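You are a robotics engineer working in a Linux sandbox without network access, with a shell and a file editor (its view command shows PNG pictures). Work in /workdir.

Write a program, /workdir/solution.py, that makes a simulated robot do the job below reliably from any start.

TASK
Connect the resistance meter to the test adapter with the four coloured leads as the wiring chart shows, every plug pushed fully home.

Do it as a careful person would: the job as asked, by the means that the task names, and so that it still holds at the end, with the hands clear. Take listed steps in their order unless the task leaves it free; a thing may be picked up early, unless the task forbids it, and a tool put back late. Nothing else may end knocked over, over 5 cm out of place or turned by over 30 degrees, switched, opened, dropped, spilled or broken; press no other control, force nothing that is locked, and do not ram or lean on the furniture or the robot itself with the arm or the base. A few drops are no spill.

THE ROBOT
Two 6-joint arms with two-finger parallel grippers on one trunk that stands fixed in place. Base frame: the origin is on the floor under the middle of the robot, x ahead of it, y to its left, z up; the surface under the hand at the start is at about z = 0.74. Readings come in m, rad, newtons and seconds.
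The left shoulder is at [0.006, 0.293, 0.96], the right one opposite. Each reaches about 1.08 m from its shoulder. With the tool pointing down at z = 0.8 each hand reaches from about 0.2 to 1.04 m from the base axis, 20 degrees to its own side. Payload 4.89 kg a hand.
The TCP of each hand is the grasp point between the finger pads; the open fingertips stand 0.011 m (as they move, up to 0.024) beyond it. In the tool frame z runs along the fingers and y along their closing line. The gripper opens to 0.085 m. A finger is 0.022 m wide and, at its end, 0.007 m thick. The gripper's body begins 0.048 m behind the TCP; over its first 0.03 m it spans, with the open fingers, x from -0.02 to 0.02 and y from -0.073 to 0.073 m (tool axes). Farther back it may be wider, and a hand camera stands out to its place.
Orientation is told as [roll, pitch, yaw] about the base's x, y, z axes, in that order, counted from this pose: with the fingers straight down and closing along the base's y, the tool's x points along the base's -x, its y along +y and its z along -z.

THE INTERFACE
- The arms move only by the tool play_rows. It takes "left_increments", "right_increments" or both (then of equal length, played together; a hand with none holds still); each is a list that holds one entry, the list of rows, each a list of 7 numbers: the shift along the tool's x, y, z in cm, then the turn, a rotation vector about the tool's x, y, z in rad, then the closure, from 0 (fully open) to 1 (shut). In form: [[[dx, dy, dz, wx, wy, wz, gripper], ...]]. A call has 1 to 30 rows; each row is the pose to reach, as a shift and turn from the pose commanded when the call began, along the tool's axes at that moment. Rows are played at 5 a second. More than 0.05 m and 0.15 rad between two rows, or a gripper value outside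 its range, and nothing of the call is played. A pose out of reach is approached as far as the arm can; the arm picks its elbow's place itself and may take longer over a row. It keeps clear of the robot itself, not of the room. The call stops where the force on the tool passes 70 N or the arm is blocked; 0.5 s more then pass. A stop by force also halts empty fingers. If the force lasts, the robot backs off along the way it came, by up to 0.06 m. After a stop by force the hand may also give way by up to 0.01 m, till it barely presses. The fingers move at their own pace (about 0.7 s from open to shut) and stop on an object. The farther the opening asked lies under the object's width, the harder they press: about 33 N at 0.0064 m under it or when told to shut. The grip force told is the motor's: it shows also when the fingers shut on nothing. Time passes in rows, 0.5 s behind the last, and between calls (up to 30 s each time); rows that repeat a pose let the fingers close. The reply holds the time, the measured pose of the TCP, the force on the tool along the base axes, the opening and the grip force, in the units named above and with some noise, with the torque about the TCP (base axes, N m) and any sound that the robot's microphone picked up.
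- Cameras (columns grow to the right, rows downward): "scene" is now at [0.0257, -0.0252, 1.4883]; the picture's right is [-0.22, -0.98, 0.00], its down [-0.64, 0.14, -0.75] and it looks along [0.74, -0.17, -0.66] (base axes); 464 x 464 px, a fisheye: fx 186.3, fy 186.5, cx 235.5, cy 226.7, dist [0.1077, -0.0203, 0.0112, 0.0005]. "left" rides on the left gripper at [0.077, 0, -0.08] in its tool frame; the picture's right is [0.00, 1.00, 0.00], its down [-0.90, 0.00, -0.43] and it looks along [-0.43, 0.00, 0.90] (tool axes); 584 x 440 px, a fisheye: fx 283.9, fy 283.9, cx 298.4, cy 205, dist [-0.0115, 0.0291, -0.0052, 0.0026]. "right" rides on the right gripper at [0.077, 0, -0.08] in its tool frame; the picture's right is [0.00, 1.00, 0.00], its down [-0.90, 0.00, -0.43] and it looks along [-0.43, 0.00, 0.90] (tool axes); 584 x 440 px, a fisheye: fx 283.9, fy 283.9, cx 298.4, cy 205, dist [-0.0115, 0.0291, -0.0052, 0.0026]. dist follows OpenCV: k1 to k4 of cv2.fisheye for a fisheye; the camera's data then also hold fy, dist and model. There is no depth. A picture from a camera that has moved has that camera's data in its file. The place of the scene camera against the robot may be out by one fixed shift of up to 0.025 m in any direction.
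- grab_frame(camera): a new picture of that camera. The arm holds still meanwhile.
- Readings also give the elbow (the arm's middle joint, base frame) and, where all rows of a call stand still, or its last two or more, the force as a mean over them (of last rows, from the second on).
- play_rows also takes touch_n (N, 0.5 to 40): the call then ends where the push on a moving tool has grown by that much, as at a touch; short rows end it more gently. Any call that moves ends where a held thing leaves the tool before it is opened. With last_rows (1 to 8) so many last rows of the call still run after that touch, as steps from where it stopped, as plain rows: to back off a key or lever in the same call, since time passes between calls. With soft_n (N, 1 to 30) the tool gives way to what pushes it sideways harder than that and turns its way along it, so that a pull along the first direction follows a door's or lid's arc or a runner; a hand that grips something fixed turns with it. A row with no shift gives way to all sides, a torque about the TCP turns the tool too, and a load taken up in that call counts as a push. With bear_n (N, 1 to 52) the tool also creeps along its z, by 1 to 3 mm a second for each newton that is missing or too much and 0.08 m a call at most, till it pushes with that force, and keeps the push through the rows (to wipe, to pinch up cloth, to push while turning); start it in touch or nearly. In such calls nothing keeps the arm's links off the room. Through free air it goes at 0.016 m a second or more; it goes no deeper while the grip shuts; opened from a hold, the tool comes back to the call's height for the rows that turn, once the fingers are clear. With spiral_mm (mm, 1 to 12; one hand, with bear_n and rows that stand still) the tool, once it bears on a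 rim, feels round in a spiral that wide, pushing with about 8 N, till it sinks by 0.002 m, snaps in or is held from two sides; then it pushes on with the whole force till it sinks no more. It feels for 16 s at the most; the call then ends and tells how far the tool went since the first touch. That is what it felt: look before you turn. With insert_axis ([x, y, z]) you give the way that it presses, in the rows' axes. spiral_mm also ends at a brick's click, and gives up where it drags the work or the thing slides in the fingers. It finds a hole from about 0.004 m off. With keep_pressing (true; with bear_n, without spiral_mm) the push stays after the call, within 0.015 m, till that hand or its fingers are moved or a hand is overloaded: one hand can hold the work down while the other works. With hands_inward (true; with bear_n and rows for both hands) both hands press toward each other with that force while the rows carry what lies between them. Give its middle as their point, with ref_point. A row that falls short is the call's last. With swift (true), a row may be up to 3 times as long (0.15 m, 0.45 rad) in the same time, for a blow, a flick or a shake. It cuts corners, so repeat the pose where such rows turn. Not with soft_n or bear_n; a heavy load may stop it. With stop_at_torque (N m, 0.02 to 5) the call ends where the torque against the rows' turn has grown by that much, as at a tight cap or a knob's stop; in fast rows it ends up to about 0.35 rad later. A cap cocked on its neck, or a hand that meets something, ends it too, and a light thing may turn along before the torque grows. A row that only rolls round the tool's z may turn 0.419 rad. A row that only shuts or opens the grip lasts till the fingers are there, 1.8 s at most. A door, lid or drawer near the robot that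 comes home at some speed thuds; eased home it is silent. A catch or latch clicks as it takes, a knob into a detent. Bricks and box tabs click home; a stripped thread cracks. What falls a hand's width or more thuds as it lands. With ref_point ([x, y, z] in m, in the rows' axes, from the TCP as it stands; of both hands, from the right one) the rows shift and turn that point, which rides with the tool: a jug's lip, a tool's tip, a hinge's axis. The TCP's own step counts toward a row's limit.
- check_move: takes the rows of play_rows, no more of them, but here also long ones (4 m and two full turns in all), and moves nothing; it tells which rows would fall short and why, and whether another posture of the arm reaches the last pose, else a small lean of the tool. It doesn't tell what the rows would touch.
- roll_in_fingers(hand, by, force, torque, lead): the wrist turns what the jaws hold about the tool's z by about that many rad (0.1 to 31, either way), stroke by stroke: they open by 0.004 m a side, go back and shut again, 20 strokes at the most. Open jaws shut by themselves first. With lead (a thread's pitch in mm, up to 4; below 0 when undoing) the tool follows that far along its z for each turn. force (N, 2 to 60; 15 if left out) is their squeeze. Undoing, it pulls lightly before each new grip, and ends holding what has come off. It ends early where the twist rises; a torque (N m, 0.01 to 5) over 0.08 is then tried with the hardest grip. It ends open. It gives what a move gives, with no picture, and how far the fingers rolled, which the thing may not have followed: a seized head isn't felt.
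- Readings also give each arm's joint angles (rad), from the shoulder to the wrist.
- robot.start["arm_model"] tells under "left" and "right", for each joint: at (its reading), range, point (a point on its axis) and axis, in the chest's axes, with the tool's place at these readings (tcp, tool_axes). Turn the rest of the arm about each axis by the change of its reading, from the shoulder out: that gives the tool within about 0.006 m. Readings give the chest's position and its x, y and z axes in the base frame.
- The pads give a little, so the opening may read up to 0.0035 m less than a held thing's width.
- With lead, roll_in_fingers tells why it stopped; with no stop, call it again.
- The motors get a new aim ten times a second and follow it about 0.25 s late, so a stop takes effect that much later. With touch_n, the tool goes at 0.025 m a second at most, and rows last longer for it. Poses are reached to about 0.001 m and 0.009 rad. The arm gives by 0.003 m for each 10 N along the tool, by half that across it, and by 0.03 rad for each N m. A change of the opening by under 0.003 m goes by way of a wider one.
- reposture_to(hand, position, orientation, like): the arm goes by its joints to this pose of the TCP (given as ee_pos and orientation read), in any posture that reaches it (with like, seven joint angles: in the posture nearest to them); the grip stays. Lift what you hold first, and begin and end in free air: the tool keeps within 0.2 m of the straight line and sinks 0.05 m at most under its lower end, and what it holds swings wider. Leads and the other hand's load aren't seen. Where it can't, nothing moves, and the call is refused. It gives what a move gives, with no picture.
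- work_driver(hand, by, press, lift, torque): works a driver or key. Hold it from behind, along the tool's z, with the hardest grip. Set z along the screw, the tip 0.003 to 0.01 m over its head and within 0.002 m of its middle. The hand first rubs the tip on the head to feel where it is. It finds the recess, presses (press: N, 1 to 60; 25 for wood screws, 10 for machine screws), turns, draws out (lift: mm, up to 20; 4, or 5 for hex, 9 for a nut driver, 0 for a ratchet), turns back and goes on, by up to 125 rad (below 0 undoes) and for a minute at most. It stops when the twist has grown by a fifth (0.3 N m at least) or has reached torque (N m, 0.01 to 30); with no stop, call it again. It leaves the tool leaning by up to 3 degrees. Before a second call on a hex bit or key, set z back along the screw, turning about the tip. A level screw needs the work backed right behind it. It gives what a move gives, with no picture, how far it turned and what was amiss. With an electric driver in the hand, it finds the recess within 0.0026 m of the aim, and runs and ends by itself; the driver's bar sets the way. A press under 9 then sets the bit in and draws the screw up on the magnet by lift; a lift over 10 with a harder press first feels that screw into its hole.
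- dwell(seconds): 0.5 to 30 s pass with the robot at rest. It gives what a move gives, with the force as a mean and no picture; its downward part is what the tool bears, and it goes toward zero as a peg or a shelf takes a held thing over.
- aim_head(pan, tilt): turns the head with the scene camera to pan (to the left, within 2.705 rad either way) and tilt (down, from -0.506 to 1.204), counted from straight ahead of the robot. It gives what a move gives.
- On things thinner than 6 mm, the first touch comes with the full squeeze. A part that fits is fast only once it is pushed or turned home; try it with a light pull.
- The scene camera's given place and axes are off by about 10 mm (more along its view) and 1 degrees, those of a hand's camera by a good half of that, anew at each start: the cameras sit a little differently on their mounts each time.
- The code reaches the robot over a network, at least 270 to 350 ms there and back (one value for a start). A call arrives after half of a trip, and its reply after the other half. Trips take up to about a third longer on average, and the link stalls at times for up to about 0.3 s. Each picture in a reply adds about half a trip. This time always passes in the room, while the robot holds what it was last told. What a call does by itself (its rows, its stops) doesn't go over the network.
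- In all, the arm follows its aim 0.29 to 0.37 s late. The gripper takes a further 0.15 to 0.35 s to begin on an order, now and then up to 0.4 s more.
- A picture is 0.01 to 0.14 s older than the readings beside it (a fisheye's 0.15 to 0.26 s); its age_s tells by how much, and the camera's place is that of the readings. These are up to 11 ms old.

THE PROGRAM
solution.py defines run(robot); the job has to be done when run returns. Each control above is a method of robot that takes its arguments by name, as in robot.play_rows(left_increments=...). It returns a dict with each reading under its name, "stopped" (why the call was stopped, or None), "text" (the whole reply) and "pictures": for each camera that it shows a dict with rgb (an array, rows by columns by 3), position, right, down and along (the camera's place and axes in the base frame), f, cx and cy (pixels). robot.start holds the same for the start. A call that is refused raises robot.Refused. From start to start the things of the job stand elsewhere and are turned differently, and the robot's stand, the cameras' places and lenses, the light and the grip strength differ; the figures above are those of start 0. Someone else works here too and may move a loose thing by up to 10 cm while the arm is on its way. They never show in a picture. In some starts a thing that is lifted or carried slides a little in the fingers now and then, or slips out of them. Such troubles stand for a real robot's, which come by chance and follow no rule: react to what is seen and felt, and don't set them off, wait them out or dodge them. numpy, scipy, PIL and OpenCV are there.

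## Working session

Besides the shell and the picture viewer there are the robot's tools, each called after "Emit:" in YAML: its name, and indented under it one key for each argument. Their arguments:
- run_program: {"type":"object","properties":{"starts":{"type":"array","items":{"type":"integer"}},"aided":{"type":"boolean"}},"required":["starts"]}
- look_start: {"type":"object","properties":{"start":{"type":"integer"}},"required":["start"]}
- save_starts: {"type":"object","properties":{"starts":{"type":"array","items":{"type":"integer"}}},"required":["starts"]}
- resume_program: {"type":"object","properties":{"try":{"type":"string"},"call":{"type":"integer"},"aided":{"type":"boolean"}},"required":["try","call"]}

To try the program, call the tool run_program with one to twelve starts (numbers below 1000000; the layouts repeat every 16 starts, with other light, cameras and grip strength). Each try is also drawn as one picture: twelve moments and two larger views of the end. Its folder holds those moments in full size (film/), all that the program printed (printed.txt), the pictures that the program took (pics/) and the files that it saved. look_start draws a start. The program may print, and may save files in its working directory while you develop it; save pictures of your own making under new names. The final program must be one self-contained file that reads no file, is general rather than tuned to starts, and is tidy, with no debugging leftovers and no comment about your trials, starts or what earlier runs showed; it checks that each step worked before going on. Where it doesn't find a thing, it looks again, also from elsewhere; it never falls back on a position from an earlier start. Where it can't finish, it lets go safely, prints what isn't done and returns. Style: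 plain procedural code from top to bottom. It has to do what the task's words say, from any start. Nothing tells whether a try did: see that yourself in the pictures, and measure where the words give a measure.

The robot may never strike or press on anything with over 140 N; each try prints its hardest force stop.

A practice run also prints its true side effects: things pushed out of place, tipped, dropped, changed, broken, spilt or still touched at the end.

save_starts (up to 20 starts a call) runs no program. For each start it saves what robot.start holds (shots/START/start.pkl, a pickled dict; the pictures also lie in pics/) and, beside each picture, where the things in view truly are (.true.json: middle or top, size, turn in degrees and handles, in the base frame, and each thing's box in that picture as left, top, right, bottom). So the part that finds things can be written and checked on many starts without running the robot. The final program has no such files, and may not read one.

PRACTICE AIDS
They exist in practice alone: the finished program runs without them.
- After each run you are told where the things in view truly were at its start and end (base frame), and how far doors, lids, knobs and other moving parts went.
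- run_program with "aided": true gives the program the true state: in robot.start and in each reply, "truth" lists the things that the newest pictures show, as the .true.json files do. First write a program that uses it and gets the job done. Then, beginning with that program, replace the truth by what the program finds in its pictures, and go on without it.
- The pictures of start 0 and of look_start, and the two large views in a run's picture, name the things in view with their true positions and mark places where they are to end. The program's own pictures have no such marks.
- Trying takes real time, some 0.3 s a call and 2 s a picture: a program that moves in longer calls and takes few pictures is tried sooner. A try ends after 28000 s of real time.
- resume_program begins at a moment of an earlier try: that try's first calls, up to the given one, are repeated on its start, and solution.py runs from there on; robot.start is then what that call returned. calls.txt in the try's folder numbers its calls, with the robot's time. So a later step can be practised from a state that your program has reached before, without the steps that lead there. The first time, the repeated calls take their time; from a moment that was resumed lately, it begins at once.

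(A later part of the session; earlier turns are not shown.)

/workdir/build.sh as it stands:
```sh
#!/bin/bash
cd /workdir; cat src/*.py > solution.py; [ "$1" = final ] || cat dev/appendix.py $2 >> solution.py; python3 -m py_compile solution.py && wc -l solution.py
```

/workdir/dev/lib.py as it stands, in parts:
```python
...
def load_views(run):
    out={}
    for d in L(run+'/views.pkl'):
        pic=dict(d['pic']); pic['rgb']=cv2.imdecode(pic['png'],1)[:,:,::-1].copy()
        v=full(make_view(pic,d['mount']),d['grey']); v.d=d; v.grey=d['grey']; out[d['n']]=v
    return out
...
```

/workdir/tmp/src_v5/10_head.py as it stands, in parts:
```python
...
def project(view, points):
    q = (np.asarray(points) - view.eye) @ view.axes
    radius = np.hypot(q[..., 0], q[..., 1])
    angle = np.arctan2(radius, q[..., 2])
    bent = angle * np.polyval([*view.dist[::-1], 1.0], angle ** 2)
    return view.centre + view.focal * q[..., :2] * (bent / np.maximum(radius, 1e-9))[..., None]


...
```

```bash
cd /workdir && cat src/30_sockets.py src/35_chart.py src/40_plugs.py; cat dev/appendix.py; cat dev/ed.py; cat tmp/brief.py
```

```text
# ---------------------------------------------------------------- sockets and calibration

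def ring_match(view, grid, step):
    """How well a socket's ring fits at each grid point: toward 1 if bright, toward -1 if dark."""
    half = int(np.ceil((RING_RADIUS + 0.0028) / step))
    radius = np.hypot(*np.mgrid[-half:half + 1, -half:half + 1]) * step
    ring = np.clip((RING_RADIUS - radius) / 0.0016 + 0.5, 0, 1).astype(np.float32)
    used = ((radius > 0.0046) & (radius <= RING_RADIUS + 0.0028)).astype(np.float32)
    ring = (ring - (ring * used).sum() / used.sum()) * used
    green = sample(view.rgb[..., 1], project(view, grid))
    mean = cv2.filter2D(green, -1, used / used.sum())
    spread = np.maximum(cv2.filter2D(green ** 2, -1, used / used.sum()) - mean ** 2, 0) + 25.0
    return cv2.filter2D(green, -1, ring) / np.sqrt(spread * used.sum() * (ring ** 2).sum())


def best_row(score, grid):
    """The best row of four evenly spaced rings, from left to right, or None."""
    step = grid[1, 0, 0] - grid[0, 0, 0]
    spots = [np.array(spot, float) for spot in peaks(score, 0.6, 9)[:25]]
    near = cv2.dilate(score, np.ones((3, 3), np.uint8))
    best, found = 0.65, None
    for first in spots:
        for second in spots:
            for apart in (1, 2, 3):
                pitch = (second - first) / apart
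                if pitch[1] >= 0 or abs(np.linalg.norm(pitch) * step / SOCKET_PITCH - 1) > 0.12:
                    continue
                for before in range(4 - apart):
                    row = first + np.outer(np.arange(4) - before, pitch)
                    fit = sample(near, row[:, ::-1]).mean()
                    if fit > best:
                        best, found = fit, row
    return None if found is None else grid[0, 0] + np.column_stack([found * step, np.zeros(4)])


def find_sockets(view):
    """Rough places of the meter's four sockets and the adapter's four, or None."""
    rows = []
    for height, sign in ((METER_HEIGHT, -1), (ADAPTER_HEIGHT, 1)):
        middle = on_level(view, view.centre - [0, 60], NOMINAL_TABLE + height)
        grid = level_grid(middle, 0.16, 0.36, 0.001)
        rows.append(best_row(sign * ring_match(view, grid, 0.001), grid))
    if rows[0] is None or rows[1] is None:
        return None
    red, green, _ = sample(view.rgb, project(view, rows[0] + [0.0062, 0, 0])).T
    redness = red / (green + 10)
    if redness[:2].sum() < redness[2:].sum():
        rows[0] = rows[0][::-1]
    return np.vstack(rows)


def ring_pixels(view, sockets, search):
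    """{socket: pixel} for the rings that show clearly within the search distance of their places."""
    step, found = 0.0004, {}
    margin = int(0.012 / step) + 1
    for index, socket in enumerate(sockets):
        line = unit(socket - view.eye)
        if line @ view.axes[:, 2] < np.cos(0.85) or line[2] > -0.4:
            continue
        grid = level_grid(socket, search + margin * step, search + margin * step, step)
        score = ring_match(view, grid, step)[margin:-margin, margin:-margin] * (1 if index >= 4 else -1)
        row, column = np.unravel_index(score.argmax(), score.shape)
        if score[row, column] < 0.88 or min(row, column) == 0 or max(row, column) == len(score) - 1:
            continue
        shift = [(low - high) / (2 * (low + high - 2 * middle)) for low, middle, high in
                 (score[row - 1:row + 2, column], score[row, column - 1:column + 2])]
        found[index] = project(view, grid[row + margin, column + margin] + np.append(shift, 0) * step)
    return found


def row_points(row):
    """The four sockets of a box, from (x, y, z, direction, pitch) of their row."""
    return row[:3] + np.outer(np.arange(4) - 1.5, heading(row[3]) * row[4])


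def calibrate(views, sockets, sockets_known):
    """The camera's mount and the sockets' places that fit all views, and the misfit in pixels."""
    mount = np.zeros(6)
    for search in (0.016, 0.004):
        seen = [ring_pixels(view, sockets, search) for view in views]
        if sum(len(rings) >= 2 for rings in seen) < (2 if sockets_known else 4):
            return mount, sockets, np.inf
        rows = [[*four.mean(0), np.arctan2(*(four[3] - four[0])[1::-1]), SOCKET_PITCH]
                for four in (sockets[:4], sockets[4:])]

        def places(x):
            return sockets if sockets_known else np.vstack([row_points(x[6:11]), row_points(x[11:16])])

        def misfit(x):
            errors = [x[:3] / 0.03, x[3:6] / 0.05]
            for view, rings in zip(views, seen):
                set_mount(view, x[:6])
                errors += [project(view, places(x)[index]) - pixel for index, pixel in rings.items()]
            return np.concatenate(errors)

        start = mount if sockets_known else np.concatenate([mount, *rows])
        fit = least_squares(misfit, start, loss="soft_l1", f_scale=0.4, x_scale="jac")
        errors = misfit(fit.x)[6:]
        mount, sockets = fit.x[:6], places(fit.x)
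    return mount, sockets, np.percentile(np.abs(errors), 80)


# ---------------------------------------------------------------- the chart

def read_chart(view, middle):
    """{colour: (meter socket, adapter socket)} and the chart's x, or None; middle is about its place."""
    step = 0.0012
    across, down = np.meshgrid(np.arange(-0.45, 0.45, step), np.arange(-0.17, 0.17, step))
    wall = middle + np.stack([np.zeros_like(across), -across, -down], axis=-1)
    pixels = project(view, wall)
    maps = {colour: sample(values * view.clear, pixels) for colour, values in view.maps.items()}
    ends = []
    for colour in COLOURS[:3]:
        thick = cv2.GaussianBlur(maps[colour], (0, 0), 0.004 / step)
        spots = np.argwhere(thick > 0.5)
        if len(spots) < 20 or np.ptp(spots[:, 1]) * step < 0.1:
            return None
        ends.append([spots[np.abs(spots[:, 1] - edge) * step < 0.016].mean(axis=0)
                     for edge in (spots[:, 1].min(), spots[:, 1].max())])
    ends = np.array(ends)
    dark = cv2.GaussianBlur(maps["black"], (0, 0), 0.003 / step)
    columns, pitches = [], []
    for dots in (ends[:, 0], ends[:, 1]):
        order = np.argsort(dots[:, 0])
        fits = []
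        for black_row in range(4):
            rows = np.zeros(3, int)
            rows[order] = np.delete(np.arange(4), black_row)
            pitch, top = np.polyfit(rows, dots, 1)
            if np.abs(top + np.outer(rows, pitch) - dots).max() < 0.12 * pitch[0]:
                fits.append((sample(dark, (top + black_row * pitch)[None, ::-1])[0], [*rows, black_row], pitch[0]))
        if not fits or max(fits)[0] < 0.4:
            return None
        columns.append(max(fits)[1])
        pitches.append(max(fits)[2] * step)
    wiring = {colour: (int(left), 4 + int(right)) for colour, left, right in zip(COLOURS, *columns)}
    return wiring, view.eye[0] + (middle[0] - view.eye[0]) * CHART_ROW_PITCH / np.mean(pitches)


# ---------------------------------------------------------------- plugs in pictures

BODY_CORNERS = np.array([(np.array([PLUG_LENGTH, PLUG_WIDTH, PLUG_WIDTH]) / 2 - bevel) * [a, s, n]
                         for a in (-1, 1) for s in (-1, 1) for n in (-1, 1) for bevel in 0.0021 * (1 - np.eye(3))])
PIN_TIP = np.array([PLUG_LENGTH / 2 + PIN_LENGTH, 0, 0])
STANDING_AXES = np.column_stack([-UP, -LEFTWARD, -AHEAD])
GOOD_FIT = 0.22


def make_plug(colour, centre, axes):
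    """A plug by the middle of its body and its axes: toward the pin's tip, sideways, and the third."""
    return SimpleNamespace(colour=colour, centre=np.array(centre, float), axes=axes, misfit=0.0)


def lying_axes(angle):
    return np.column_stack([heading(angle), heading(angle + np.pi / 2), UP])


def depth_inside(view, centre, axes, pixels, cable=0.0):
    """How many pixels each pixel lies inside the outline of a plug's body, its sleeve and a length of cable."""
    corners = project(view, centre + BODY_CORNERS @ axes.T)
    hull = corners[cv2.convexHull(corners.astype(np.float32), returnPoints=False)[:, 0]]
    edges = np.roll(hull, -1, axis=0) - hull
    inward = edges[:, ::-1] * [-1, 1] / np.maximum(np.linalg.norm(edges, axis=1, keepdims=True), 1e-9)
    body = (pixels @ inward.T - (hull * inward).sum(axis=1)).min(axis=1)
    length = SLEEVE_LENGTH + cable
    root, end = project(view, centre - np.outer([PLUG_LENGTH / 2, PLUG_LENGTH / 2 + length], axes[:, 0]))
    share = np.clip((pixels - root) @ (end - root) / max((end - root) @ (end - root), 1e-9), 0, 1)
    radius = np.interp(share * length, [0, SLEEVE_LENGTH + 0.001, SLEEVE_LENGTH + 0.003], [0.0049, 0.0025, 0.0016])
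    scale = view.focal[0] / np.linalg.norm(centre - view.eye)
    return np.maximum(body, radius * scale - np.linalg.norm(pixels - root - np.outer(share, end - root), axis=1))


def silhouette(view, centre, axes, pixels):
    return ramp(depth_inside(view, centre, axes, pixels, 0.015), -1.4, 1.4)


def fit_plug(views, plug, free):
    """The plug moved to fit its colour in the views; free picks from x, y, z and the three turns."""
    for margin in (0.009, 0.004):
        patches = []
        for view in views:
            scale = view.focal[0] / np.linalg.norm(plug.centre - view.eye)
            half, stride = int(0.045 * scale), 1 + (scale > 1900)
            pixels = np.round(project(view, plug.centre)) + np.mgrid[-half:half:stride, -half:half:stride].reshape(2, -1).T
            pixels = pixels[depth_inside(view, plug.centre, plug.axes, pixels) > -margin * scale]
            shown = sample(view.clear, pixels) > 0.5
            if shown.mean() < 0.85:
                plug = make_plug(plug.colour, plug.centre, plug.axes)
                plug.misfit = np.inf
                return plug
            pixels = pixels[shown]
            area = PLUG_LENGTH * PLUG_WIDTH * (scale / stride) ** 2
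            patches.append((view, pixels, sample(view.maps[plug.colour], pixels), area))

        def moved(x):
            change = np.zeros(6)
            change[free] = x
            return plug.centre + change[:3] * 0.001, turn(change[3:] * 0.05) @ plug.axes

        def misfit(x):
            centre, axes = moved(x)
            return np.concatenate([(silhouette(view, centre, axes, pixels) - seen) / np.sqrt(area)
                                   for view, pixels, seen, area in patches])

        fit = least_squares(lambda x: misfit(x - 1), np.ones(len(free)), diff_step=0.02, max_nfev=25, ftol=1e-3)
        plug = make_plug(plug.colour, *moved(fit.x - 1))
        plug.misfit = 2 * fit.cost / len(views)
    return plug


def spot_plugs(view, colour, height, possible):
    """Plugs of one colour that seem to lie on a level, at places that pass the test."""
    step = 0.001
    grid = level_grid(on_level(view, view.centre - [0, 40], height + 0.009), 0.24, 0.36, step)
    blobs = (sample(view.maps[colour] * view.clear, project(view, grid)) > 0.5).astype(np.uint8)
    blobs = cv2.morphologyEx(blobs, cv2.MORPH_CLOSE, np.ones((3, 3), np.uint8))
    blobs = cv2.morphologyEx(blobs, cv2.MORPH_OPEN, cv2.getStructuringElement(cv2.MORPH_ELLIPSE, (11, 11)))
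    count, labels = cv2.connectedComponents(blobs)
    found = []
    for label in range(1, count):
        points = grid[labels == label][:, :2]
        if not 220 < len(points) < 2200:
            continue
        long, short = np.linalg.svd(points - points.mean(axis=0), full_matrices=False)[2]
        angle = np.arctan2(long[1], long[0])
        for shift in [0 * long] if len(points) < 1000 else [0 * long, short * 0.008, -short * 0.008, long * 0.016, -long * 0.016]:
            centre = np.append(points.mean(axis=0) + shift, height + PLUG_WIDTH / 2)
            if possible(centre):
                fits = [fit_plug([view], make_plug(colour, centre, lying_axes(angle + half)), [0, 1, 5]) for half in (0, np.pi)]
                found.append(min(fits, key=lambda plug: plug.misfit))
    plugs = []
    for plug in sorted(found, key=lambda plug: plug.misfit):
        if plug.misfit < 0.7 and all(np.linalg.norm(plug.centre - other.centre) > 0.012 for other in plugs):
            plugs.append(plug)
    return plugs


def pose_of_plug(views, rough):
    """The pose that fits two views, from a rough one that lies flat; None if no plug fits them."""
    def best_fit(starts, free):
        return min((fit_plug(views, plug, free) for plug in starts), key=lambda plug: plug.misfit)

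    both_ways = [rough.axes, turn(np.pi * UP) @ rough.axes]
    flat = best_fit([make_plug(rough.colour, rough.centre, axes) for axes in both_ways], [0, 1, 5])
    starts = [flat]
    if flat.misfit > GOOD_FIT:
        line = (views[0].eye - rough.centre) / (views[0].eye - rough.centre)[2]
        starts += [make_plug(rough.colour, rough.centre + line * rise, axes @ turn([0, pitch, 0]))
                   for axes in both_ways for rise in (0.012, 0.03) for pitch in (0.1, 0.9)]
    free = best_fit(starts, [0, 1, 2, 3, 4, 5])
    sunk = placed(BODY_CORNERS, (free.centre, free.axes))[:, 2].min() < rough.centre[2] - PLUG_WIDTH / 2 - 0.0025
    best = flat if sunk or flat.misfit < 1.3 * free.misfit + 0.01 else free
    return best if best.misfit < GOOD_FIT + 0.06 else None


def coverage(rgb, rough):
    """A rough mask with its edge refined, by unmixing the colours just inside and just outside it."""
    mask, disc = (rough > 0.5).astype(np.float32), cv2.getStructuringElement(cv2.MORPH_ELLIPSE, (7, 7))
    inner, outer = [cv2.GaussianBlur(rgb * core[..., None], (0, 0), 2.5) / (cv2.GaussianBlur(core, (0, 0), 2.5)[..., None] + 1e-6)
                    for core in (cv2.erode(mask, disc), cv2.erode(1 - mask, disc))]
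    share = ((rgb - outer) * (inner - outer)).sum(axis=2) / (((inner - outer) ** 2).sum(axis=2) + 1)
    return np.where(cv2.dilate(mask, disc) > cv2.erode(mask, disc), np.clip(share, 0, 1), mask)


def height_above_home(view, socket, colour):
    """How far a plug of this colour stands out of the socket at this place; None if the view doesn't show one."""
    side = unit(np.cross(UP, socket - view.eye))
    across, up = np.meshgrid(np.arange(-0.013, 0.0131, 0.0005), np.arange(0.024, 0.052, 0.0005))
    grid = project(view, socket + across[..., None] * side + up[..., None] * UP)
    seen = coverage(sample(view.rgb, grid), sample(view.maps[colour], grid)).ravel()
    others = np.max([sample(view.maps[other], grid) for other in COLOURS[:3] if other != colour], axis=0)
    weight = 1 - cv2.dilate(others, np.ones((5, 5), np.uint8)).ravel()

    def misfit(x):
        rise, aside, spin = (x - 10) * [0.001, 0.001, 0.2]
        centre = socket + side * aside + UP * (PLUG_LENGTH / 2 + rise)
        depth = depth_inside(view, centre, turn(UP * spin) @ STANDING_AXES, grid.reshape(-1, 2), 0.004)
        return weight * (ramp(depth, -1.4, 1.4) - seen)

    fit = min((least_squares(misfit, [10 + rise, 10, 10 + spin], diff_step=0.005, bounds=([6, 7, 0], [24, 13, 20]),
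                             loss="soft_l1", f_scale=0.2) for rise, spin in ((0, 0), (4, 0), (1, 3))), key=lambda fit: fit.cost)
    return (fit.x[0] - 10) * 0.001 if weight.mean() > 0.6 and fit.cost < 0.03 * len(seen) else None


# ---------------------------------------------------------------- cables in pictures

def cable_lines(values):
    """For 16 directions and each pixel of a millimetre map, how much cable runs on to both sides of it."""
    lines = []
    for angle in np.arange(16) * np.pi / 16:
        kernel = np.zeros((29, 29), np.float32)
        for reach in range(6, 15):
            kernel[round(14 + reach * np.sin(angle)), round(14 + reach * np.cos(angle))] += 1 / 9
        lines.append(np.minimum(cv2.filter2D(values, -1, kernel), cv2.filter2D(values, -1, np.flip(kernel))))
    return np.array(lines)


def crossings(view, table):
    """(upper colour, lower colour) for each place where two cables cross on the bench."""
    pixels = project(view, level_grid(on_level(view, view.centre - [0, 60], table + 0.003), 0.2, 0.22, 0.001))
    maps = {colour: sample(values * view.clear, pixels) for colour, values in view.maps.items()}
    lines = {colour: cable_lines(values) for colour, values in maps.items()}
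    runs = {colour: (along.max(axis=0), along.argmax(axis=0)) for colour, along in lines.items()}
    found = []
    for pair in combinations(COLOURS, 2):
        (first, first_way), (second, second_way) = runs[pair[0]], runs[pair[1]]
        crossed = (np.minimum(first, second) > 0.24) & (np.abs((first_way - second_way + 8) % 16 - 8) > 1)
        found += [sorted(pair, key=lambda colour: -maps[colour][spot] / runs[colour][0][spot])
                  for spot in peaks(first * second * crossed, 0.12, 15)]
    return found


def cables_on_sockets(view, sockets):
    """(socket, colour) for cables that lie close to sockets; black can't be told from the print there."""
    found = []
    for index, socket in enumerate(sockets):
        points = level_grid(socket, 0.022, 0.022, 0.001).reshape(-1, 3)
        pixels = project(view, points[np.linalg.norm(points - socket, axis=1) > RING_RADIUS + 0.004])
        found += [(index, colour) for colour in COLOURS[:3] if sample(view.maps[colour] * view.clear, pixels).sum() > 30]
    return found



# ================= development logging =================
import pickle as _pk, time as _tm, traceback as _tb, copy as _cp
_log=open('log.txt','w'); _st={'n':0,'truth':None,'job':None,'views':[],'calls':0,'snaps':{}}
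np.set_printoptions(precision=1,suppress=True,linewidth=220)
def _p(*a):
    t=_st['job'].reading['t'] if _st['job'] is not None else 0
    print(f'[{t:6.1f} v{_st["n"]} c{_st["calls"]}]',*a,file=_log,flush=True)
def _f(x):
    if isinstance(x,SimpleNamespace) and hasattr(x,'colour'): return f'<{x.colour} {x.centre*1000} a{np.round(x.axes[:,0]*100)} m{x.misfit:.2f}>'
    if isinstance(x,SimpleNamespace): return '.'
    if isinstance(x,np.ndarray): return str(x*1000) if x.size<=6 else (f'rpy{np.degrees(Rotation.from_matrix(x@TOOL_DOWN).as_euler("xyz"))}' if x.shape==(3,3) else 'arr')
    if isinstance(x,(tuple,list)): return '('+', '.join(_f(y) for y in x[:6])+')'
    if isinstance(x,dict): return str({k:v for k,v in x.items() if v})
    if isinstance(x,float): return f'{x:.4f}'
    return str(x)
def _wrap(name,args=True):
    if name not in globals(): return
    f=globals()[name]
    def g(*a,**k):
        t0=_tm.process_time()
        try: r=f(*a,**k)
        except Trouble as e: _p(name,'TROUBLE',e); raise
        _p(name,_f(a[1:]) if args else '','->',_f(r),f'cpu {_tm.process_time()-t0:.1f}' if _tm.process_time()-t0>3 else ''); return r
    globals()[name]=g
for _n in ('calibrate','read_chart','free_spot','survey','crossings','cables_on_sockets'): _wrap(_n,False)
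for _n in ('pick','lay_down','push_home','bring_over','fetch','recover','lead_order','sweep','unplug','height_above_home','lay_out','inspect','wipe','standing_grip','ring_pixels0'): _wrap(_n)
def _truth_near(plug):
    T=[t for t in _st['truth'] or [] if t['name']==plug.colour+' plug']
    if not T: return ''
    c=plug.centre+plug.axes[:,0]*0.0045; t=min(T,key=lambda t:np.linalg.norm(t['centre']-c))
    return f"true-belief {(t['centre']-c)*1000} tilt {t['tilt']} vs {np.degrees(np.arccos(-plug.axes[2,0])):.0f} yaw {t['yaw']-90} vs {np.degrees(np.arctan2(plug.axes[1,0],plug.axes[0,0])):.0f}"
_measure=measure_plug
def measure_plug(job,hand,wide,rough):
    r=_measure(job,hand,wide,rough); _p('measure',hand,_f(rough),'->',_f(r),_truth_near(r or rough)); return r
def _snap(job,what):
    d={k:_cp.deepcopy(v) for k,v in vars(job).items() if k not in('robot','reading','view')}
    _st['snaps'][_st['calls']]=d; _p('=====',what)
_LIMIT=1100
_advance=advance
def advance(job,colour,socket):
    if job.reading['t']-_st.setdefault('t0',job.reading['t'])>_LIMIT: raise RuntimeError('dev time limit')
    _snap(job,f'advance {colour} {socket} seated {job.seated}'); return _advance(job,colour,socket)
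_inspect=inspect
def inspect(job):
    _snap(job,f'inspect seated {job.seated}'); return _inspect(job)
_push=push_home
def push_home(job,hand,socket):
    if 'truth' in job.robot.start: take_view(job,hand,False)
    return _push(job,hand,socket)
_play=play
def play(job,hand,poses,**o):
    _st['job']=job
    r=_play(job,hand,poses,**o); R=job.reading; now=measured(job,hand)
    _p('   play',hand[0],len(poses),o if 'insert_axis' not in o else 'spiral',_f(poses[-1]),'err',(now[0]-poses[-1][0])*1000,turn_between(poses[-1][1],now[1])*1000,'F',R[hand+'_contact_force'],'gap',R[hand+'_finger_gap'],(R['stopped'] or '').split(';')[0].replace('the force on the tool changed by as much as was asked','touch').replace('stopped in ',''),[l for l in R['text'].split('\n') if l.startswith(('heard','the right tool','the left tool')) or (r and not R['stopped'] and ': [' not in l and len(l)>30)] or '')
    return r
_take=take_view
class _Spy:
    def __init__(s,r): s.r=r
    def __getattr__(s,k):
        f=getattr(s.r,k)
        if k in('start','Refused'): return f
        def g(**kw):
            r=f(**kw); _st['calls']+=1
            if k=='grab_frame': _st['truth']=r.get('truth'); _st['pic']=r['pictures'][kw['camera']]
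            return r
        return g
def take_view(job,hand,*a,**k):
    import sys
    v=_take(job,hand,*a,**k); _st['n']+=1; _st['job']=job
    fr=sys._getframe(1); who=[]
    while fr and len(who)<4:
        if fr.f_code.co_name not in ('g','look','look_down'): who.append(fr.f_code.co_name)
        fr=fr.f_back
    pic=dict(_st['pic']); ok,pic['png']=cv2.imencode('.png',pic.pop('rgb')[:,:,::-1])
    _st['views'].append(dict(n=_st['n'],hand=hand,who=who,pic=pic,truth=_st['truth'],mount=job.mount[hand],grey=job.grey[hand],t=job.reading['t'],
        held=None if job.held[hand] is None else dict(vars(job.held[hand])),sockets=job.sockets,seated=dict(job.seated),table=job.table,chart_x=job.chart_x,gap=gap_of(job,hand),wiring=job.wiring))
    msg=''
    if job.held[hand] is not None and _st['truth']:
        h=job.held[hand]; c=v.tcp+v.tool@(h.centre+h.axes[:,0]*0.0045); a_=v.tool@h.axes[:,0]
        T=[t for t in _st['truth'] if t['name']==h.colour+' plug']
        if T:
            t=min(T,key=lambda t:np.linalg.norm(t['centre']-c))
            msg=f"HELD true-belief(a,s,n) {(t['centre']-c)@v.tool@h.axes*1000} tilt {t['tilt']} believed {np.degrees(np.arccos(-a_[2])):.0f}"
    _p('   view',hand[0],who[0],msg)
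    return v
_run=run
def run(robot):
    try: _run(_Spy(robot))
    except Exception: _tb.print_exc(); _p(_tb.format_exc()); print('CRASH')
    job=_st['job']
    try:
        if job.sockets is not None:
            look_down(job,'right',job.sockets.mean(axis=0)+[0.04,0,0],0.33)
            _p('END',job.seated); park(job,'right')
    except Exception as e: _p('end fail',e)
    _pk.dump(_st['views'],open('views.pkl','wb')); _pk.dump(_st['snaps'],open('snaps.pkl','wb'))
def edit(path,*pairs):
    path='/workdir/'+path
    s=open(path).read()
    for p in pairs:
        if len(p)==2:
            assert s.count(p[0])==1,(path,p[0],s.count(p[0])); s=s.replace(p[0],p[1])
        else:
            a=s.index(p[0]); b=s.index(p[1],a) if p[1] else len(s); s=s[:a]+p[2]+s[b:]
    open(path,'w').write(s)
import sys,re
for run in sys.argv[1:]:
    print('##',run); out=''
    for l in open(run+'/log.txt'):
        m=re.match(r'\[ *([\d.]+) v(\d+) c(\d+)\] (.*)',l)
        if not m: continue
        t,v,c,s=m.groups(); s=s.strip()
        if s.startswith('====='):
            w=s.split(); key=' '.join(w[1:4]) if w[1]=='advance' else 'inspect'
            if key!=out.split('|')[0].split(' ',2)[-1].strip() or len(out)>150:
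                if out: print(out)
                out=f'{float(t):.0f}s c{c} {key.replace("advance ","")} |'; out=f'{float(t):.0f}s c{c} {key} |'
            else: out+=f' c{c}'
        elif s.startswith('fetch'): out+=' fetch' if 'True' in s else ' NOFETCH'
        elif s.startswith('pick') and 'TROUBLE' not in s: out+=' '+s[6].upper()
        elif 'TROUBLE' in s: out+=' !'+s.split('TROUBLE ')[1][-32:]+'!'
        elif 'HELD' in s:
            m=re.search(r'\[(.*)\] tilt (\d+)',s); e=[round(float(x)) for x in m.group(1).split()]
            out+=f' v{v}'+(f'{e}t{m.group(2)}'.replace(' ','') if max(map(abs,e))>2 or int(m.group(2))>6 else '')
        elif s.startswith('play') and 'spiral' in s: out+=' sp'
        elif s.startswith('push_home'): out+=' ok' if 'True' in s else ' NOSNAP'
        elif s.startswith('height_above'):
            r=float(s.split('->')[1].split()[0].replace('None','inf'))*1000
            if r>1.2: out+=f' {r:.1f}(v{v})'
        elif s.startswith('sweep'): out+=' sweep'+s.split(')')[0].split()[-1]
        elif s.startswith('unplug'): out+=' unplug'+s.split(',')[1].strip()
        elif s.startswith('wipe'): out+=' WIPE'
        elif s.startswith('play') and "'touch_n': 12" in s and not out.endswith('~'): out+='~'
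        elif s.startswith('lay_out'): out+=' LAYOUT'
        elif s.startswith('measure') and '-> None' in s: out+=f' nopose(v{v})'
        elif s.startswith('lead_order'): print(s)
        if s.startswith('play') and ('pop' in s or 'thud' in s): out+=' POP' if 'pop' in s else ' THUD'
    print(out)
```

```bash
cd /workdir && cat tmp/c5.py; cat dev/lib.py; cat dev/resume.py; ls runs | tail -20; ls runs/011_30* 
```

```text
exec(open('/workdir/dev/lib.py').read())
np.set_printoptions(precision=0,suppress=True,linewidth=200)
def layout(k):
    things={}
    for f in glob.glob(f'/workdir/shots/{k}/pics/*.true.json'):
        for t in json.load(open(f))['things']: things[(t['name'],tuple(t['centre']))]=t
    job=new_job(SimpleNamespace(start=L(f'/workdir/shots/{k}/start.pkl')))
    ys=np.array([-0.0985,-0.1425,-0.1865,-0.2305,-0.329,-0.373,-0.417,-0.461])+{0:0.05,1:0.1}.get(k,0.0)
    set_sockets(job,np.column_stack([np.full(8,0.807),ys,[0.7956]*4+[0.7856]*4])); job.chart_x=1.12
    job.wiring={'red':(0,6),'yellow':(1,4),'green':(2,7),'black':(3,5)}
    job.loose=true_plugs(SimpleNamespace(d={'truth':list(things.values())}))
    return job
def clutter(*a): return 0
def pick(job,hand,plug,pose,gap): job.held[hand]=in_hand(plug,pose); job.info=f'{hand} yaw {np.degrees(yaw_of(pose[1])):.0f}'
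def lay_down(job,hand,goal):
    h=job.held[hand]; job.laid=make_plug(h.colour,goal[0]+goal[1]@h.centre,goal[1]@h.axes)
G=pick.__globals__
g=fetch.__globals__; g.update(clutter=clutter,pick=pick,lay_down=lay_down)
ang=lambda p:round(np.degrees(np.arctan2(p.axes[1,0],p.axes[0,0]))%360)
for k in map(int,sys.argv[1:]):
    job=layout(k); print('layout',k,len(job.loose),[inserting_hands(job,'red',s) for s in (0,3,4)])
    for colour in ('black','yellow','green','red'):
        places=[p.centre for p in job.loose if p.colour==colour]
        if len(places)<2: continue
        socket=min(job.wiring[colour],key=lambda i:np.linalg.norm(job.sockets[i]-np.mean(places,axis=0)))
        side = np.sign(job.sockets[socket, 1] - job.sockets[list(job.wiring[colour]), 1].mean())
        plug=max((p for p in job.loose if p.colour==colour),key=lambda p:side*p.centre[1])
        forget(job,plug); t0=time.process_time()
        grip=working_grip(job,plug,inserting_hands(job,colour,socket))
        if grip: print('  ',colour,socket,plug.centre[:2]*1000,ang(plug),'direct',grip[0])
        else:
            ok=fetch(job,plug,socket)
            print('  ',colour,socket,plug.centre[:2]*1000,ang(plug),'fetch',ok,*((job.info,job.laid.centre[:2]*1000,ang(job.laid)) if ok else ()),'cpu %.1f'%(time.process_time()-t0))
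        job.loose=[p for p in job.loose if p.colour!=colour]
import glob,pickle,json,os,sys,time
def load_src():
    g={}
    exec(compile(''.join(open(f).read() for f in sorted(glob.glob('/workdir/src/*.py'))),'sol','exec'),g); return g
globals().update(load_src())
def L(path): return pickle.load(open(path,'rb'))
def loadpic(png):
    d=json.load(open(png[:-4]+'.json')); d['rgb']=cv2.imread(png)[:,:,::-1].copy(); return d
def full(v,grey=None):
    v.clear=clear_of_hand(v); v.maps=colour_maps(v,bench_grey(v) if grey is None else grey); return v
def load_views(run):
    out={}
    for d in L(run+'/views.pkl'):
        pic=dict(d['pic']); pic['rgb']=cv2.imdecode(pic['png'],1)[:,:,::-1].copy()
        v=full(make_view(pic,d['mount']),d['grey']); v.d=d; v.grey=d['grey']; out[d['n']]=v
    return out
def job_of(v):
    d=v.d; job=new_job(SimpleNamespace(start=L('/workdir/shots/0/start.pkl'))); job.seated=dict(d['seated']); job.wiring={'red':(0,6),'yellow':(1,4),'green':(2,7),'black':(3,5)}
    if d['sockets'] is not None:
        set_sockets(job,d['sockets']); job.chart_x=d['chart_x']
    return job
def true_plugs(v,colour=None):
    out=[]
    for t in v.d['truth'] or []:
        if t['name'].endswith(' plug') and (colour is None or t['name'].startswith(colour)):
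            ax=lying_axes(np.radians(t['yaw']-90)); p=make_plug(t['name'].split()[0],np.array(t['centre'])-ax[:,0]*0.0045,ax); p.tilt=t['tilt']; p.raw=t
            out.append(p)
    return out
# usage: resume.py run_dir call [body]  -> builds solution.py that goes on from that snapshot
import sys,pickle,base64,subprocess
S=pickle.load(open(sys.argv[1]+'/snaps.pkl','rb')); c=int(sys.argv[2]); body=sys.argv[3] if len(sys.argv)>3 else 'connect_all(job, job.order)'
open('/workdir/tmp/res_extra.py','w').write(f'''
def _run(robot):
    import base64
    job=SimpleNamespace(**_pk.loads(base64.b64decode({base64.b64encode(pickle.dumps(S[c]))!r})))
    job.robot,job.reading,job.view=robot,robot.start,None
    _st['job']=job; _st['calls']={c}
    try:
        {body}
    except Trouble as e: print(e)
    for hand in HANDS: park(job,hand)
    print(job.seated)
''')
subprocess.run(['/workdir/build.sh','dev','tmp/res_extra.py'])
009_start0
009_start10
009_start12
009_start15
009_start2
009_start9
010_start21
010_start23
010_start24
010_start26
010_start28
010_start31
011_start17
011_start19
011_start20
011_start22
011_start27
011_start29
011_start30
011_start39ls: cannot access 'runs/011_30*': No such file or directory
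```

```bash
cd /workdir && python3 tmp/brief.py runs/011_start30 runs/011_start27 runs/011_start29 && grep -E "measure|free_spot|=====|lay_down" runs/011_start30/log.txt | cut -c1-220 | sed -n 1,200p | grep -A60 "advance green\|advance red" | head -120
```

```text
## runs/011_start30
lead_order ({('yellow', 'black'): np.int64(1)}) -> (yellow, black, green, red)
81s c37 advance yellow 1 | L fetch c50 L ok
150s c68 advance yellow 4 | R fetch c82 R sp ok
232s c101 advance black 3 | R ok
272s c119 advance black 5 | R fetch c131 R fetch c143 R fetch c156 R fetch c174 R fetch c186 R fetch c198 R fetch c210 R fetch c222 R fetch c234 R fetch
537s c246 advance black 5 | R sp ok
577s c264 advance green 7 | R fetch c276 R sp ok
645s c294 advance green 2 | R fetch c306 R sp ok
729s c326 advance red 6 | R sp ok
770s c344 advance red 0 | R fetch c356 R sp ok
838s c375 inspect | inf(v77) inf(v78) inf(v79) 1.3(v79) 4.9(v79) 6.9(v80) 2.5(v81)
## runs/011_start27
lead_order ({('red', 'green'): np.int64(2), ('green', 'red'): np.int64(2)}) -> (black, yellow, green, red)
76s c37 advance black 3 | L ok
122s c56 advance black 5 | R fetch c70 R sp ok 1.3(v25)
204s c92 advance yellow 1 | L fetch c105 L sp ok
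275s c124 advance yellow 4 | R fetch c138 R sp ok 2.7(v36)
376s c161 advance green 7 | R~ sp ok
436s c179 advance green 2 | R~ ok
517s c199 advance red 6 | R~ fetch c212 R~ fetch c225 R~ fetch c238 R~ ok 2.4(v52) 5.7(v53) POP unplug6 sweep1 sp ok 2.2(v55) 5.3(v56)
710s c282 advance red 0 | R~ fetch c295 R fetch c307 R fetch c320 R fetch c333 R fetch c345 R~ ok
921s c364 inspect | inf(v72) 2.0(v75) inf(v75) inf(v76) 3.2(v77) 1.4(v77)
## runs/011_start29
lead_order ({}) -> (black, yellow, green, red)
78s c37 advance black 3 | R fetch c49 R sp ok
155s c70 advance black 5 | R fetch c82 nopose(v26) nopose(v29) nopose(v32) nopose(v42) nopose(v43) nopose(v44) nopose(v45) POP unplug3) -> None ok LAYOUT
379s c149 advance black 5 | R ok
432s c170 advance yellow 1 | L fetch c184 L sp ok
502s c203 advance yellow 4 | R fetch c216 R ok 2.5(v59)
596s c239 advance green 7 | R ok
635s c257 advance green 2 | R ok
678s c276 advance red 6 | R ok
717s c294 advance red 0 | R fetch c306 R fetch c318 R ok
801s c337 inspect | 2.3(v80)
[ 577.0 v55 c264] ===== advance green 7 seated {1: 'yellow', 4: 'yellow', 3: 'black', 5: 'black'}
[ 584.5 v57 c268]    view r measure_plug 
[ 584.5 v57 c268] measure right <green [ 792.4 -706.5  746.4] a[-100.    8.    0.] m0.01> -> <green [ 792.1 -706.1  746.4] a[-100.    8.    0.] m0.02> 
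[ 584.5 v57 c268] free_spot  -> ([ 700.1 -686.1  765.9], rpy[ 0.   0.  -7.6]) 
[ 601.8 v57 c276] lay_down (right, ([ 700.1 -686.1  765.9], rpy[ 0.   0.  -7.6])) -> None 
[ 601.8 v57 c276] ===== advance green 7 seated {1: 'yellow', 4: 'yellow', 3: 'black', 5: 'black'}
[ 607.8 v59 c280]    view r measure_plug 
[ 607.8 v59 c280] measure right <green [ 699.5 -686.2  746.4] a[-99.  14.   0.] m0.01> -> <green [ 699.2 -685.9  748.7] a[-99.  14.   1.] m0.02> 
[ 645.0 v60 c294] ===== advance green 2 seated {1: 'yellow', 4: 'yellow', 3: 'black', 5: 'black', 7: 'green'}
[ 652.4 v62 c298]    view r measure_plug 
[ 652.4 v62 c298] measure right <green [ 815.1 -644.8  746.4] a[ 91. -42.   0.] m0.01> -> <green [ 815.1 -644.5  746.4] a[ 91. -42.   0.] m0.01> 
[ 652.4 v62 c298] free_spot  -> ([ 790.1 -684.5  765.9], rpy[  0.   0. -63.]) 
[ 670.0 v62 c306] lay_down (right, ([ 790.1 -684.5  765.9], rpy[  0.   0. -63.])) -> None 
[ 670.0 v62 c306] ===== advance green 2 seated {1: 'yellow', 4: 'yellow', 3: 'black', 5: 'black', 7: 'green'}
[ 677.7 v64 c310]    view r measure_plug 
[ 677.7 v64 c310] measure right <green [ 790.1 -685.6  746.4] a[ 48. -88.   0.] m0.02> -> <green [ 789.8 -685.1  748.2] a[ 49. -87.  -7.] m0.01> 
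[ 729.3 v65 c326] ===== advance red 6 seated {1: 'yellow', 4: 'yellow', 3: 'black', 5: 'black', 7: 'green', 2: 'green'}
[ 736.7 v67 c330]    view r measure_plug 
[ 736.7 v67 c330] measure right <red [ 719.2 -583.2  746.4] a[-85.  53.   0.] m0.00> -> <red [ 718.7 -582.5  746.4] a[-84.  54.   0.] m0.01> 
[ 769.7 v68 c344] ===== advance red 0 seated {1: 'yellow', 4: 'yellow', 3: 'black', 5: 'black', 7: 'green', 2: 'green', 6: 'red'}
[ 776.9 v70 c348]    view r measure_plug 
[ 776.9 v70 c348] measure right <red [ 747.9 -529.3  746.4] a[-97.  23.   0.] m0.01> -> <red [ 747.4 -529.2  748.9] a[-97.  23.   3.] m0.01> 
[ 776.9 v70 c348] free_spot  -> ([ 684.5 -549.2  765.8], rpy[ 0.  -1.9 -3.8]) 
[ 794.4 v70 c356] lay_down (right, ([ 684.5 -549.2  765.8], rpy[ 0.  -1.9 -3.8])) -> None 
[ 794.4 v70 c356] ===== advance red 0 seated {1: 'yellow', 4: 'yellow', 3: 'black', 5: 'black', 7: 'green', 2: 'green', 6: 'red'}
[ 799.9 v72 c360]    view r measure_plug 
[ 799.9 v72 c360] measure right <red [ 685.4 -548.9  746.4] a[-100.    8.    0.] m0.01> -> <red [ 685.1 -548.4  746.4] a[-100.    8.    0.] m0.02> 
[ 838.2 v73 c375] ===== inspect seated {1: 'yellow', 4: 'yellow', 3: 'black', 5: 'black', 7: 'green', 2: 'green', 6: 'red', 0: 'red'}
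```

```bash
cd /workdir && grep -E "\] (measure|free_spot|=====)" runs/011_start30/log.txt | cut -c1-200 | awk '/advance black 5/{f=1} /advance green 7/{f=0} f' | grep -v ===== | sed 's/.*-> //' ; echo; grep -E "\] (measure|free_spot|=====)" runs/011_start27/log.txt | cut -c1-200 | awk '/advance red/{f=1} /inspect/{f=0} f' | sed 's/.*-> //'
```

```text
<black [ 697.9 -160.4  746.4] a[-92. -39.   0.] m0.03> 
([ 685.1 -160.4  765.9], rpy[ 0.   0.  61.3]) 
<black [ 683.7 -161.2  746.4] a[-84. -54.   0.] m0.07> 
([ 670.1 -221.2  765.9], rpy[ 0.   0.  45.2]) 
<black [ 672.4 -220.5  746.4] a[-93. -37.   0.] m0.16> 
([ 685.1 -260.5  765.9], rpy[ 0.   0.  76.9]) 
<black [ 685.  -259.   746.4] a[-85. -53.   0.] m0.06> 
([ 670.1 -319.   765.9], rpy[ 0.   0.  44.6]) 
<black [ 693.7 -302.8  746.4] a[-67. -74.   0.] m0.11> 
([ 700.1 -362.8  765.9], rpy[ 0.   0.  81.3]) 
<black [ 711.4 -345.2  746.4] a[-50. -86.   0.] m0.11> 
([ 700.1 -405.2  765.9], rpy[ 0.   0.  85.3]) 
<black [ 720.7 -353.5  746.4] a[-42. -91.   0.] m0.14> 
([ 685.1 -453.5  765.9], rpy[ 0.   0.  67.3]) 
<black [ 728.3 -360.1  746.4] a[-45. -90.   0.] m0.13> 
([ 668.2 -385.9  767.8], rpy[  0.  -14.3  71. ]) 
<black [ 675.  -378.7  746.4] a[-71. -70.   0.] m0.13> 
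([ 655.1 -418.7  765.9], rpy[ 0.   0.  48.8]) 
<black [ 684.1 -368.   746.4] a[-65. -76.   0.] m0.14> 
([ 640.1 -348.   765.9], rpy[ 0.   0.  33.8]) 
<black [ 642.5 -349.   746.4] a[-80. -61.   0.] m0.19> 

[ 516.8 v43 c199] ===== advance red 6 seated {3: 'black', 5: 'black', 1: 'yellow', 4: 'yellow', 7: 'green', 2: 'green'}
<red [ 617.7 -477.6  746.9] a[-99. -10.   0.] m0.05> 
([ 700.4 -597.6  766.4], rpy[ 0.   0.  63.8]) 
[ 547.9 v45 c212] ===== advance red 6 seated {3: 'black', 5: 'black', 1: 'yellow', 4: 'yellow', 7: 'green', 2: 'green'}
<red [ 703.  -597.4  746.9] a[-47. -88.   0.] m0.03> 
([ 743.2 -651.3  768.3], rpy[  0.  -14.3  80.9]) 
[ 576.3 v47 c225] ===== advance red 6 seated {3: 'black', 5: 'black', 1: 'yellow', 4: 'yellow', 7: 'green', 2: 'green'}
<red [ 746.5 -632.8  746.9] a[-16. -99.   0.] m0.01> 
([ 715.4 -652.8  766.4], rpy[ 0.   0.  71.9]) 
[ 604.3 v49 c238] ===== advance red 6 seated {3: 'black', 5: 'black', 1: 'yellow', 4: 'yellow', 7: 'green', 2: 'green'}
<red [ 718.5 -644.5  746.9] a[-32. -95.   0.] m0.02> 
[ 710.0 v57 c282] ===== advance red 0 seated {3: 'black', 5: 'black', 1: 'yellow', 4: 'yellow', 7: 'green', 2: 'green', 6: 'red'}
<red [ 765.4 -538.1  760.3] a[ 15. -86. -49.] m0.01> 
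([ 727.6 -547.9  763.2], rpy[  0.  -32.9 -74.8]) 
[ 745.0 v59 c295] ===== advance red 0 seated {3: 'black', 5: 'black', 1: 'yellow', 4: 'yellow', 7: 'green', 2: 'green', 6: 'red'}
<red [ 734.5 -566.8  752.7] a[ 12. -94. -31.] m0.01> 
([ 701.  -580.7  765.4], rpy[  0.  -18.1 -95.8]) 
[ 771.0 v61 c307] ===== advance red 0 seated {3: 'black', 5: 'black', 1: 'yellow', 4: 'yellow', 7: 'green', 2: 'green', 6: 'red'}
<red [ 708.4 -575.8  751.3] a[-14. -94. -31.] m0.02> 
([ 744.9 -609.7  765.4], rpy[ 0.  18.2 95.1]) 
[ 797.7 v63 c320] ===== advance red 0 seated {3: 'black', 5: 'black', 1: 'yellow', 4: 'yellow', 7: 'green', 2: 'green', 6: 'red'}
<red [ 750.9 -606.3  752.1] a[ 11. -94. -31.] m0.01> 
([ 730.6 -640.3  765.4], rpy[  0.  -18.  -91.3]) 
[ 824.8 v65 c333] ===== advance red 0 seated {3: 'black', 5: 'black', 1: 'yellow', 4: 'yellow', 7: 'green', 2: 'green', 6: 'red'}
<red [ 733.8 -607.2  752.2] a[ 17. -94. -30.] m0.01> 
([ 686.2 -621.5  765.5], rpy[  0.  -17.2 -97.9]) 
[ 851.3 v67 c345] ===== advance red 0 seated {3: 'black', 5: 'black', 1: 'yellow', 4: 'yellow', 7: 'green', 2: 'green', 6: 'red'}
<red [ 698.1 -605.   749.7] a[-23. -96. -15.] m0.01> 
```

```bash
cd /workdir && cat tmp/show.py; grep -E "\] measure" runs/011_start29/log.txt | cut -c1-200 | sed -n 3,14p; cat > tmp/g1.py <<'E'
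exec(open('/workdir/dev/lib.py').read())
V=load_views('runs/011_start29')
tiles=[]
import re
c=None
for l in open('runs/011_start29/log.txt'):
    if '] measure' in l and 'None' in l:
        c=np.array([float(x) for x in re.search(r'<black \[(.*?)\]',l).group(1).split()])/1000; break
print(c)
for n in (24,25,26,27,28,29):
    v=V[n]; p=project(v,c).astype(int); h=60
    pad=lambda im:cv2.copyMakeBorder(im,h,h,h,h,0)[p[1]:p[1]+2*h,p[0]:p[0]+2*h]
    a=pad(v.rgb.astype(np.uint8)); b=cv2.cvtColor(pad((v.maps['black']*255).astype(np.uint8)),cv2.COLOR_GRAY2RGB)
    tiles.append(cv2.resize(np.vstack([a,b]),None,fx=2,fy=2,interpolation=cv2.INTER_CUBIC))
cv2.imwrite('tmp/a.png',np.hstack(tiles)[:,:,::-1])
E
python3 tmp/g1.py
```

```text
# usage: show.py run_dir out cols scale n1 n2 ...   (views from views.pkl)
import sys,pickle,cv2,numpy as np
V={v['n']:v for v in pickle.load(open(sys.argv[1]+'/views.pkl','rb'))}
out=sys.argv[2]; cols=int(sys.argv[3]); sc=float(sys.argv[4]); ims=[]
for a in sys.argv[5:]:
    crop=None
    if ':' in a:
        a,c=a.split(':'); crop=list(map(int,c.split(',')))
    n=int(a); n=max(V)+1+n if n<0 else n
    im=cv2.imdecode(V[n]['pic']['png'],1)
    if crop: im=im[crop[1]:crop[3],crop[0]:crop[2]]
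    im=cv2.resize(im,None,fx=sc,fy=sc,interpolation=cv2.INTER_CUBIC if sc>1 else cv2.INTER_AREA)
    cv2.putText(im,f"{n} {V[n]['who'][0]}",(5,18),0,0.6,(0,255,255),1); ims.append(im)
H=max(i.shape[0] for i in ims);W=max(i.shape[1] for i in ims)
rows=(len(ims)+cols-1)//cols
o=np.zeros((rows*H,cols*W,3),np.uint8)
for k,i in enumerate(ims): o[k//cols*H:k//cols*H+i.shape[0],k%cols*W:k%cols*W+i.shape[1]]=i
cv2.imwrite(out,o)
[ 163.6 v23 c74] measure right <black [740.6 -65.8 747. ] a[32. 95.  0.] m0.21> -> <black [738.6 -64.7 747. ] a[24. 97.  0.] m0.23> 
[ 197.9 v26 c88] measure right <black [704.7 -47.4 747. ] a[12. 99.  0.] m0.20> -> None 
[ 215.9 v29 c94] measure right <black [704.7 -47.7 747. ] a[12. 99.  0.] m0.19> -> None 
[ 234.2 v32 c100] measure right <black [705.7 -47.8 747. ] a[16. 99.  0.] m0.21> -> None 
[ 299.9 v42 c124] measure right <black [ 875.6 -498.5  747. ] a[-100.   -9.    0.] m0.23> -> None 
[ 311.4 v43 c127] measure left <black [701.8 -47.  747. ] a[  4. 100.   0.] m0.30> -> None 
[ 322.1 v44 c130] measure right <black [704.4 -51.5 747. ] a[   5. -100.    0.] m0.40> -> None 
[ 333.9 v45 c133] measure left <black [876.2 -63.  747. ] a[100.   9.   0.] m0.56> -> None 
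[ 386.6 v48 c153] measure right <black [729.5  30.8 747. ] a[60. 80.  0.] m0.15> -> <black [729.1  31.5 747. ] a[59. 80.  0.] m0.11> 
[ 443.7 v51 c175] measure left <yellow [836.6 179.2 747. ] a[-88. -47.   0.] m0.02> -> <yellow [835.9 180.  747. ] a[-88. -48.   0.] m0.07> 
[ 466.3 v53 c188] measure left <yellow [759.7 181.1 747. ] a[-94. -33.   0.] m0.02> -> <yellow [760.  181.3 745.6] a[-94. -33.   1.] m0.02> 
[ 509.3 v56 c207] measure left <yellow [924.8  98.  747. ] a[86. 52.  0.] m0.01> -> <yellow [924.9  98.6 747. ] a[86. 51.  0.] m0.03> 
[ 0.7047 -0.0474  0.747 ]
```

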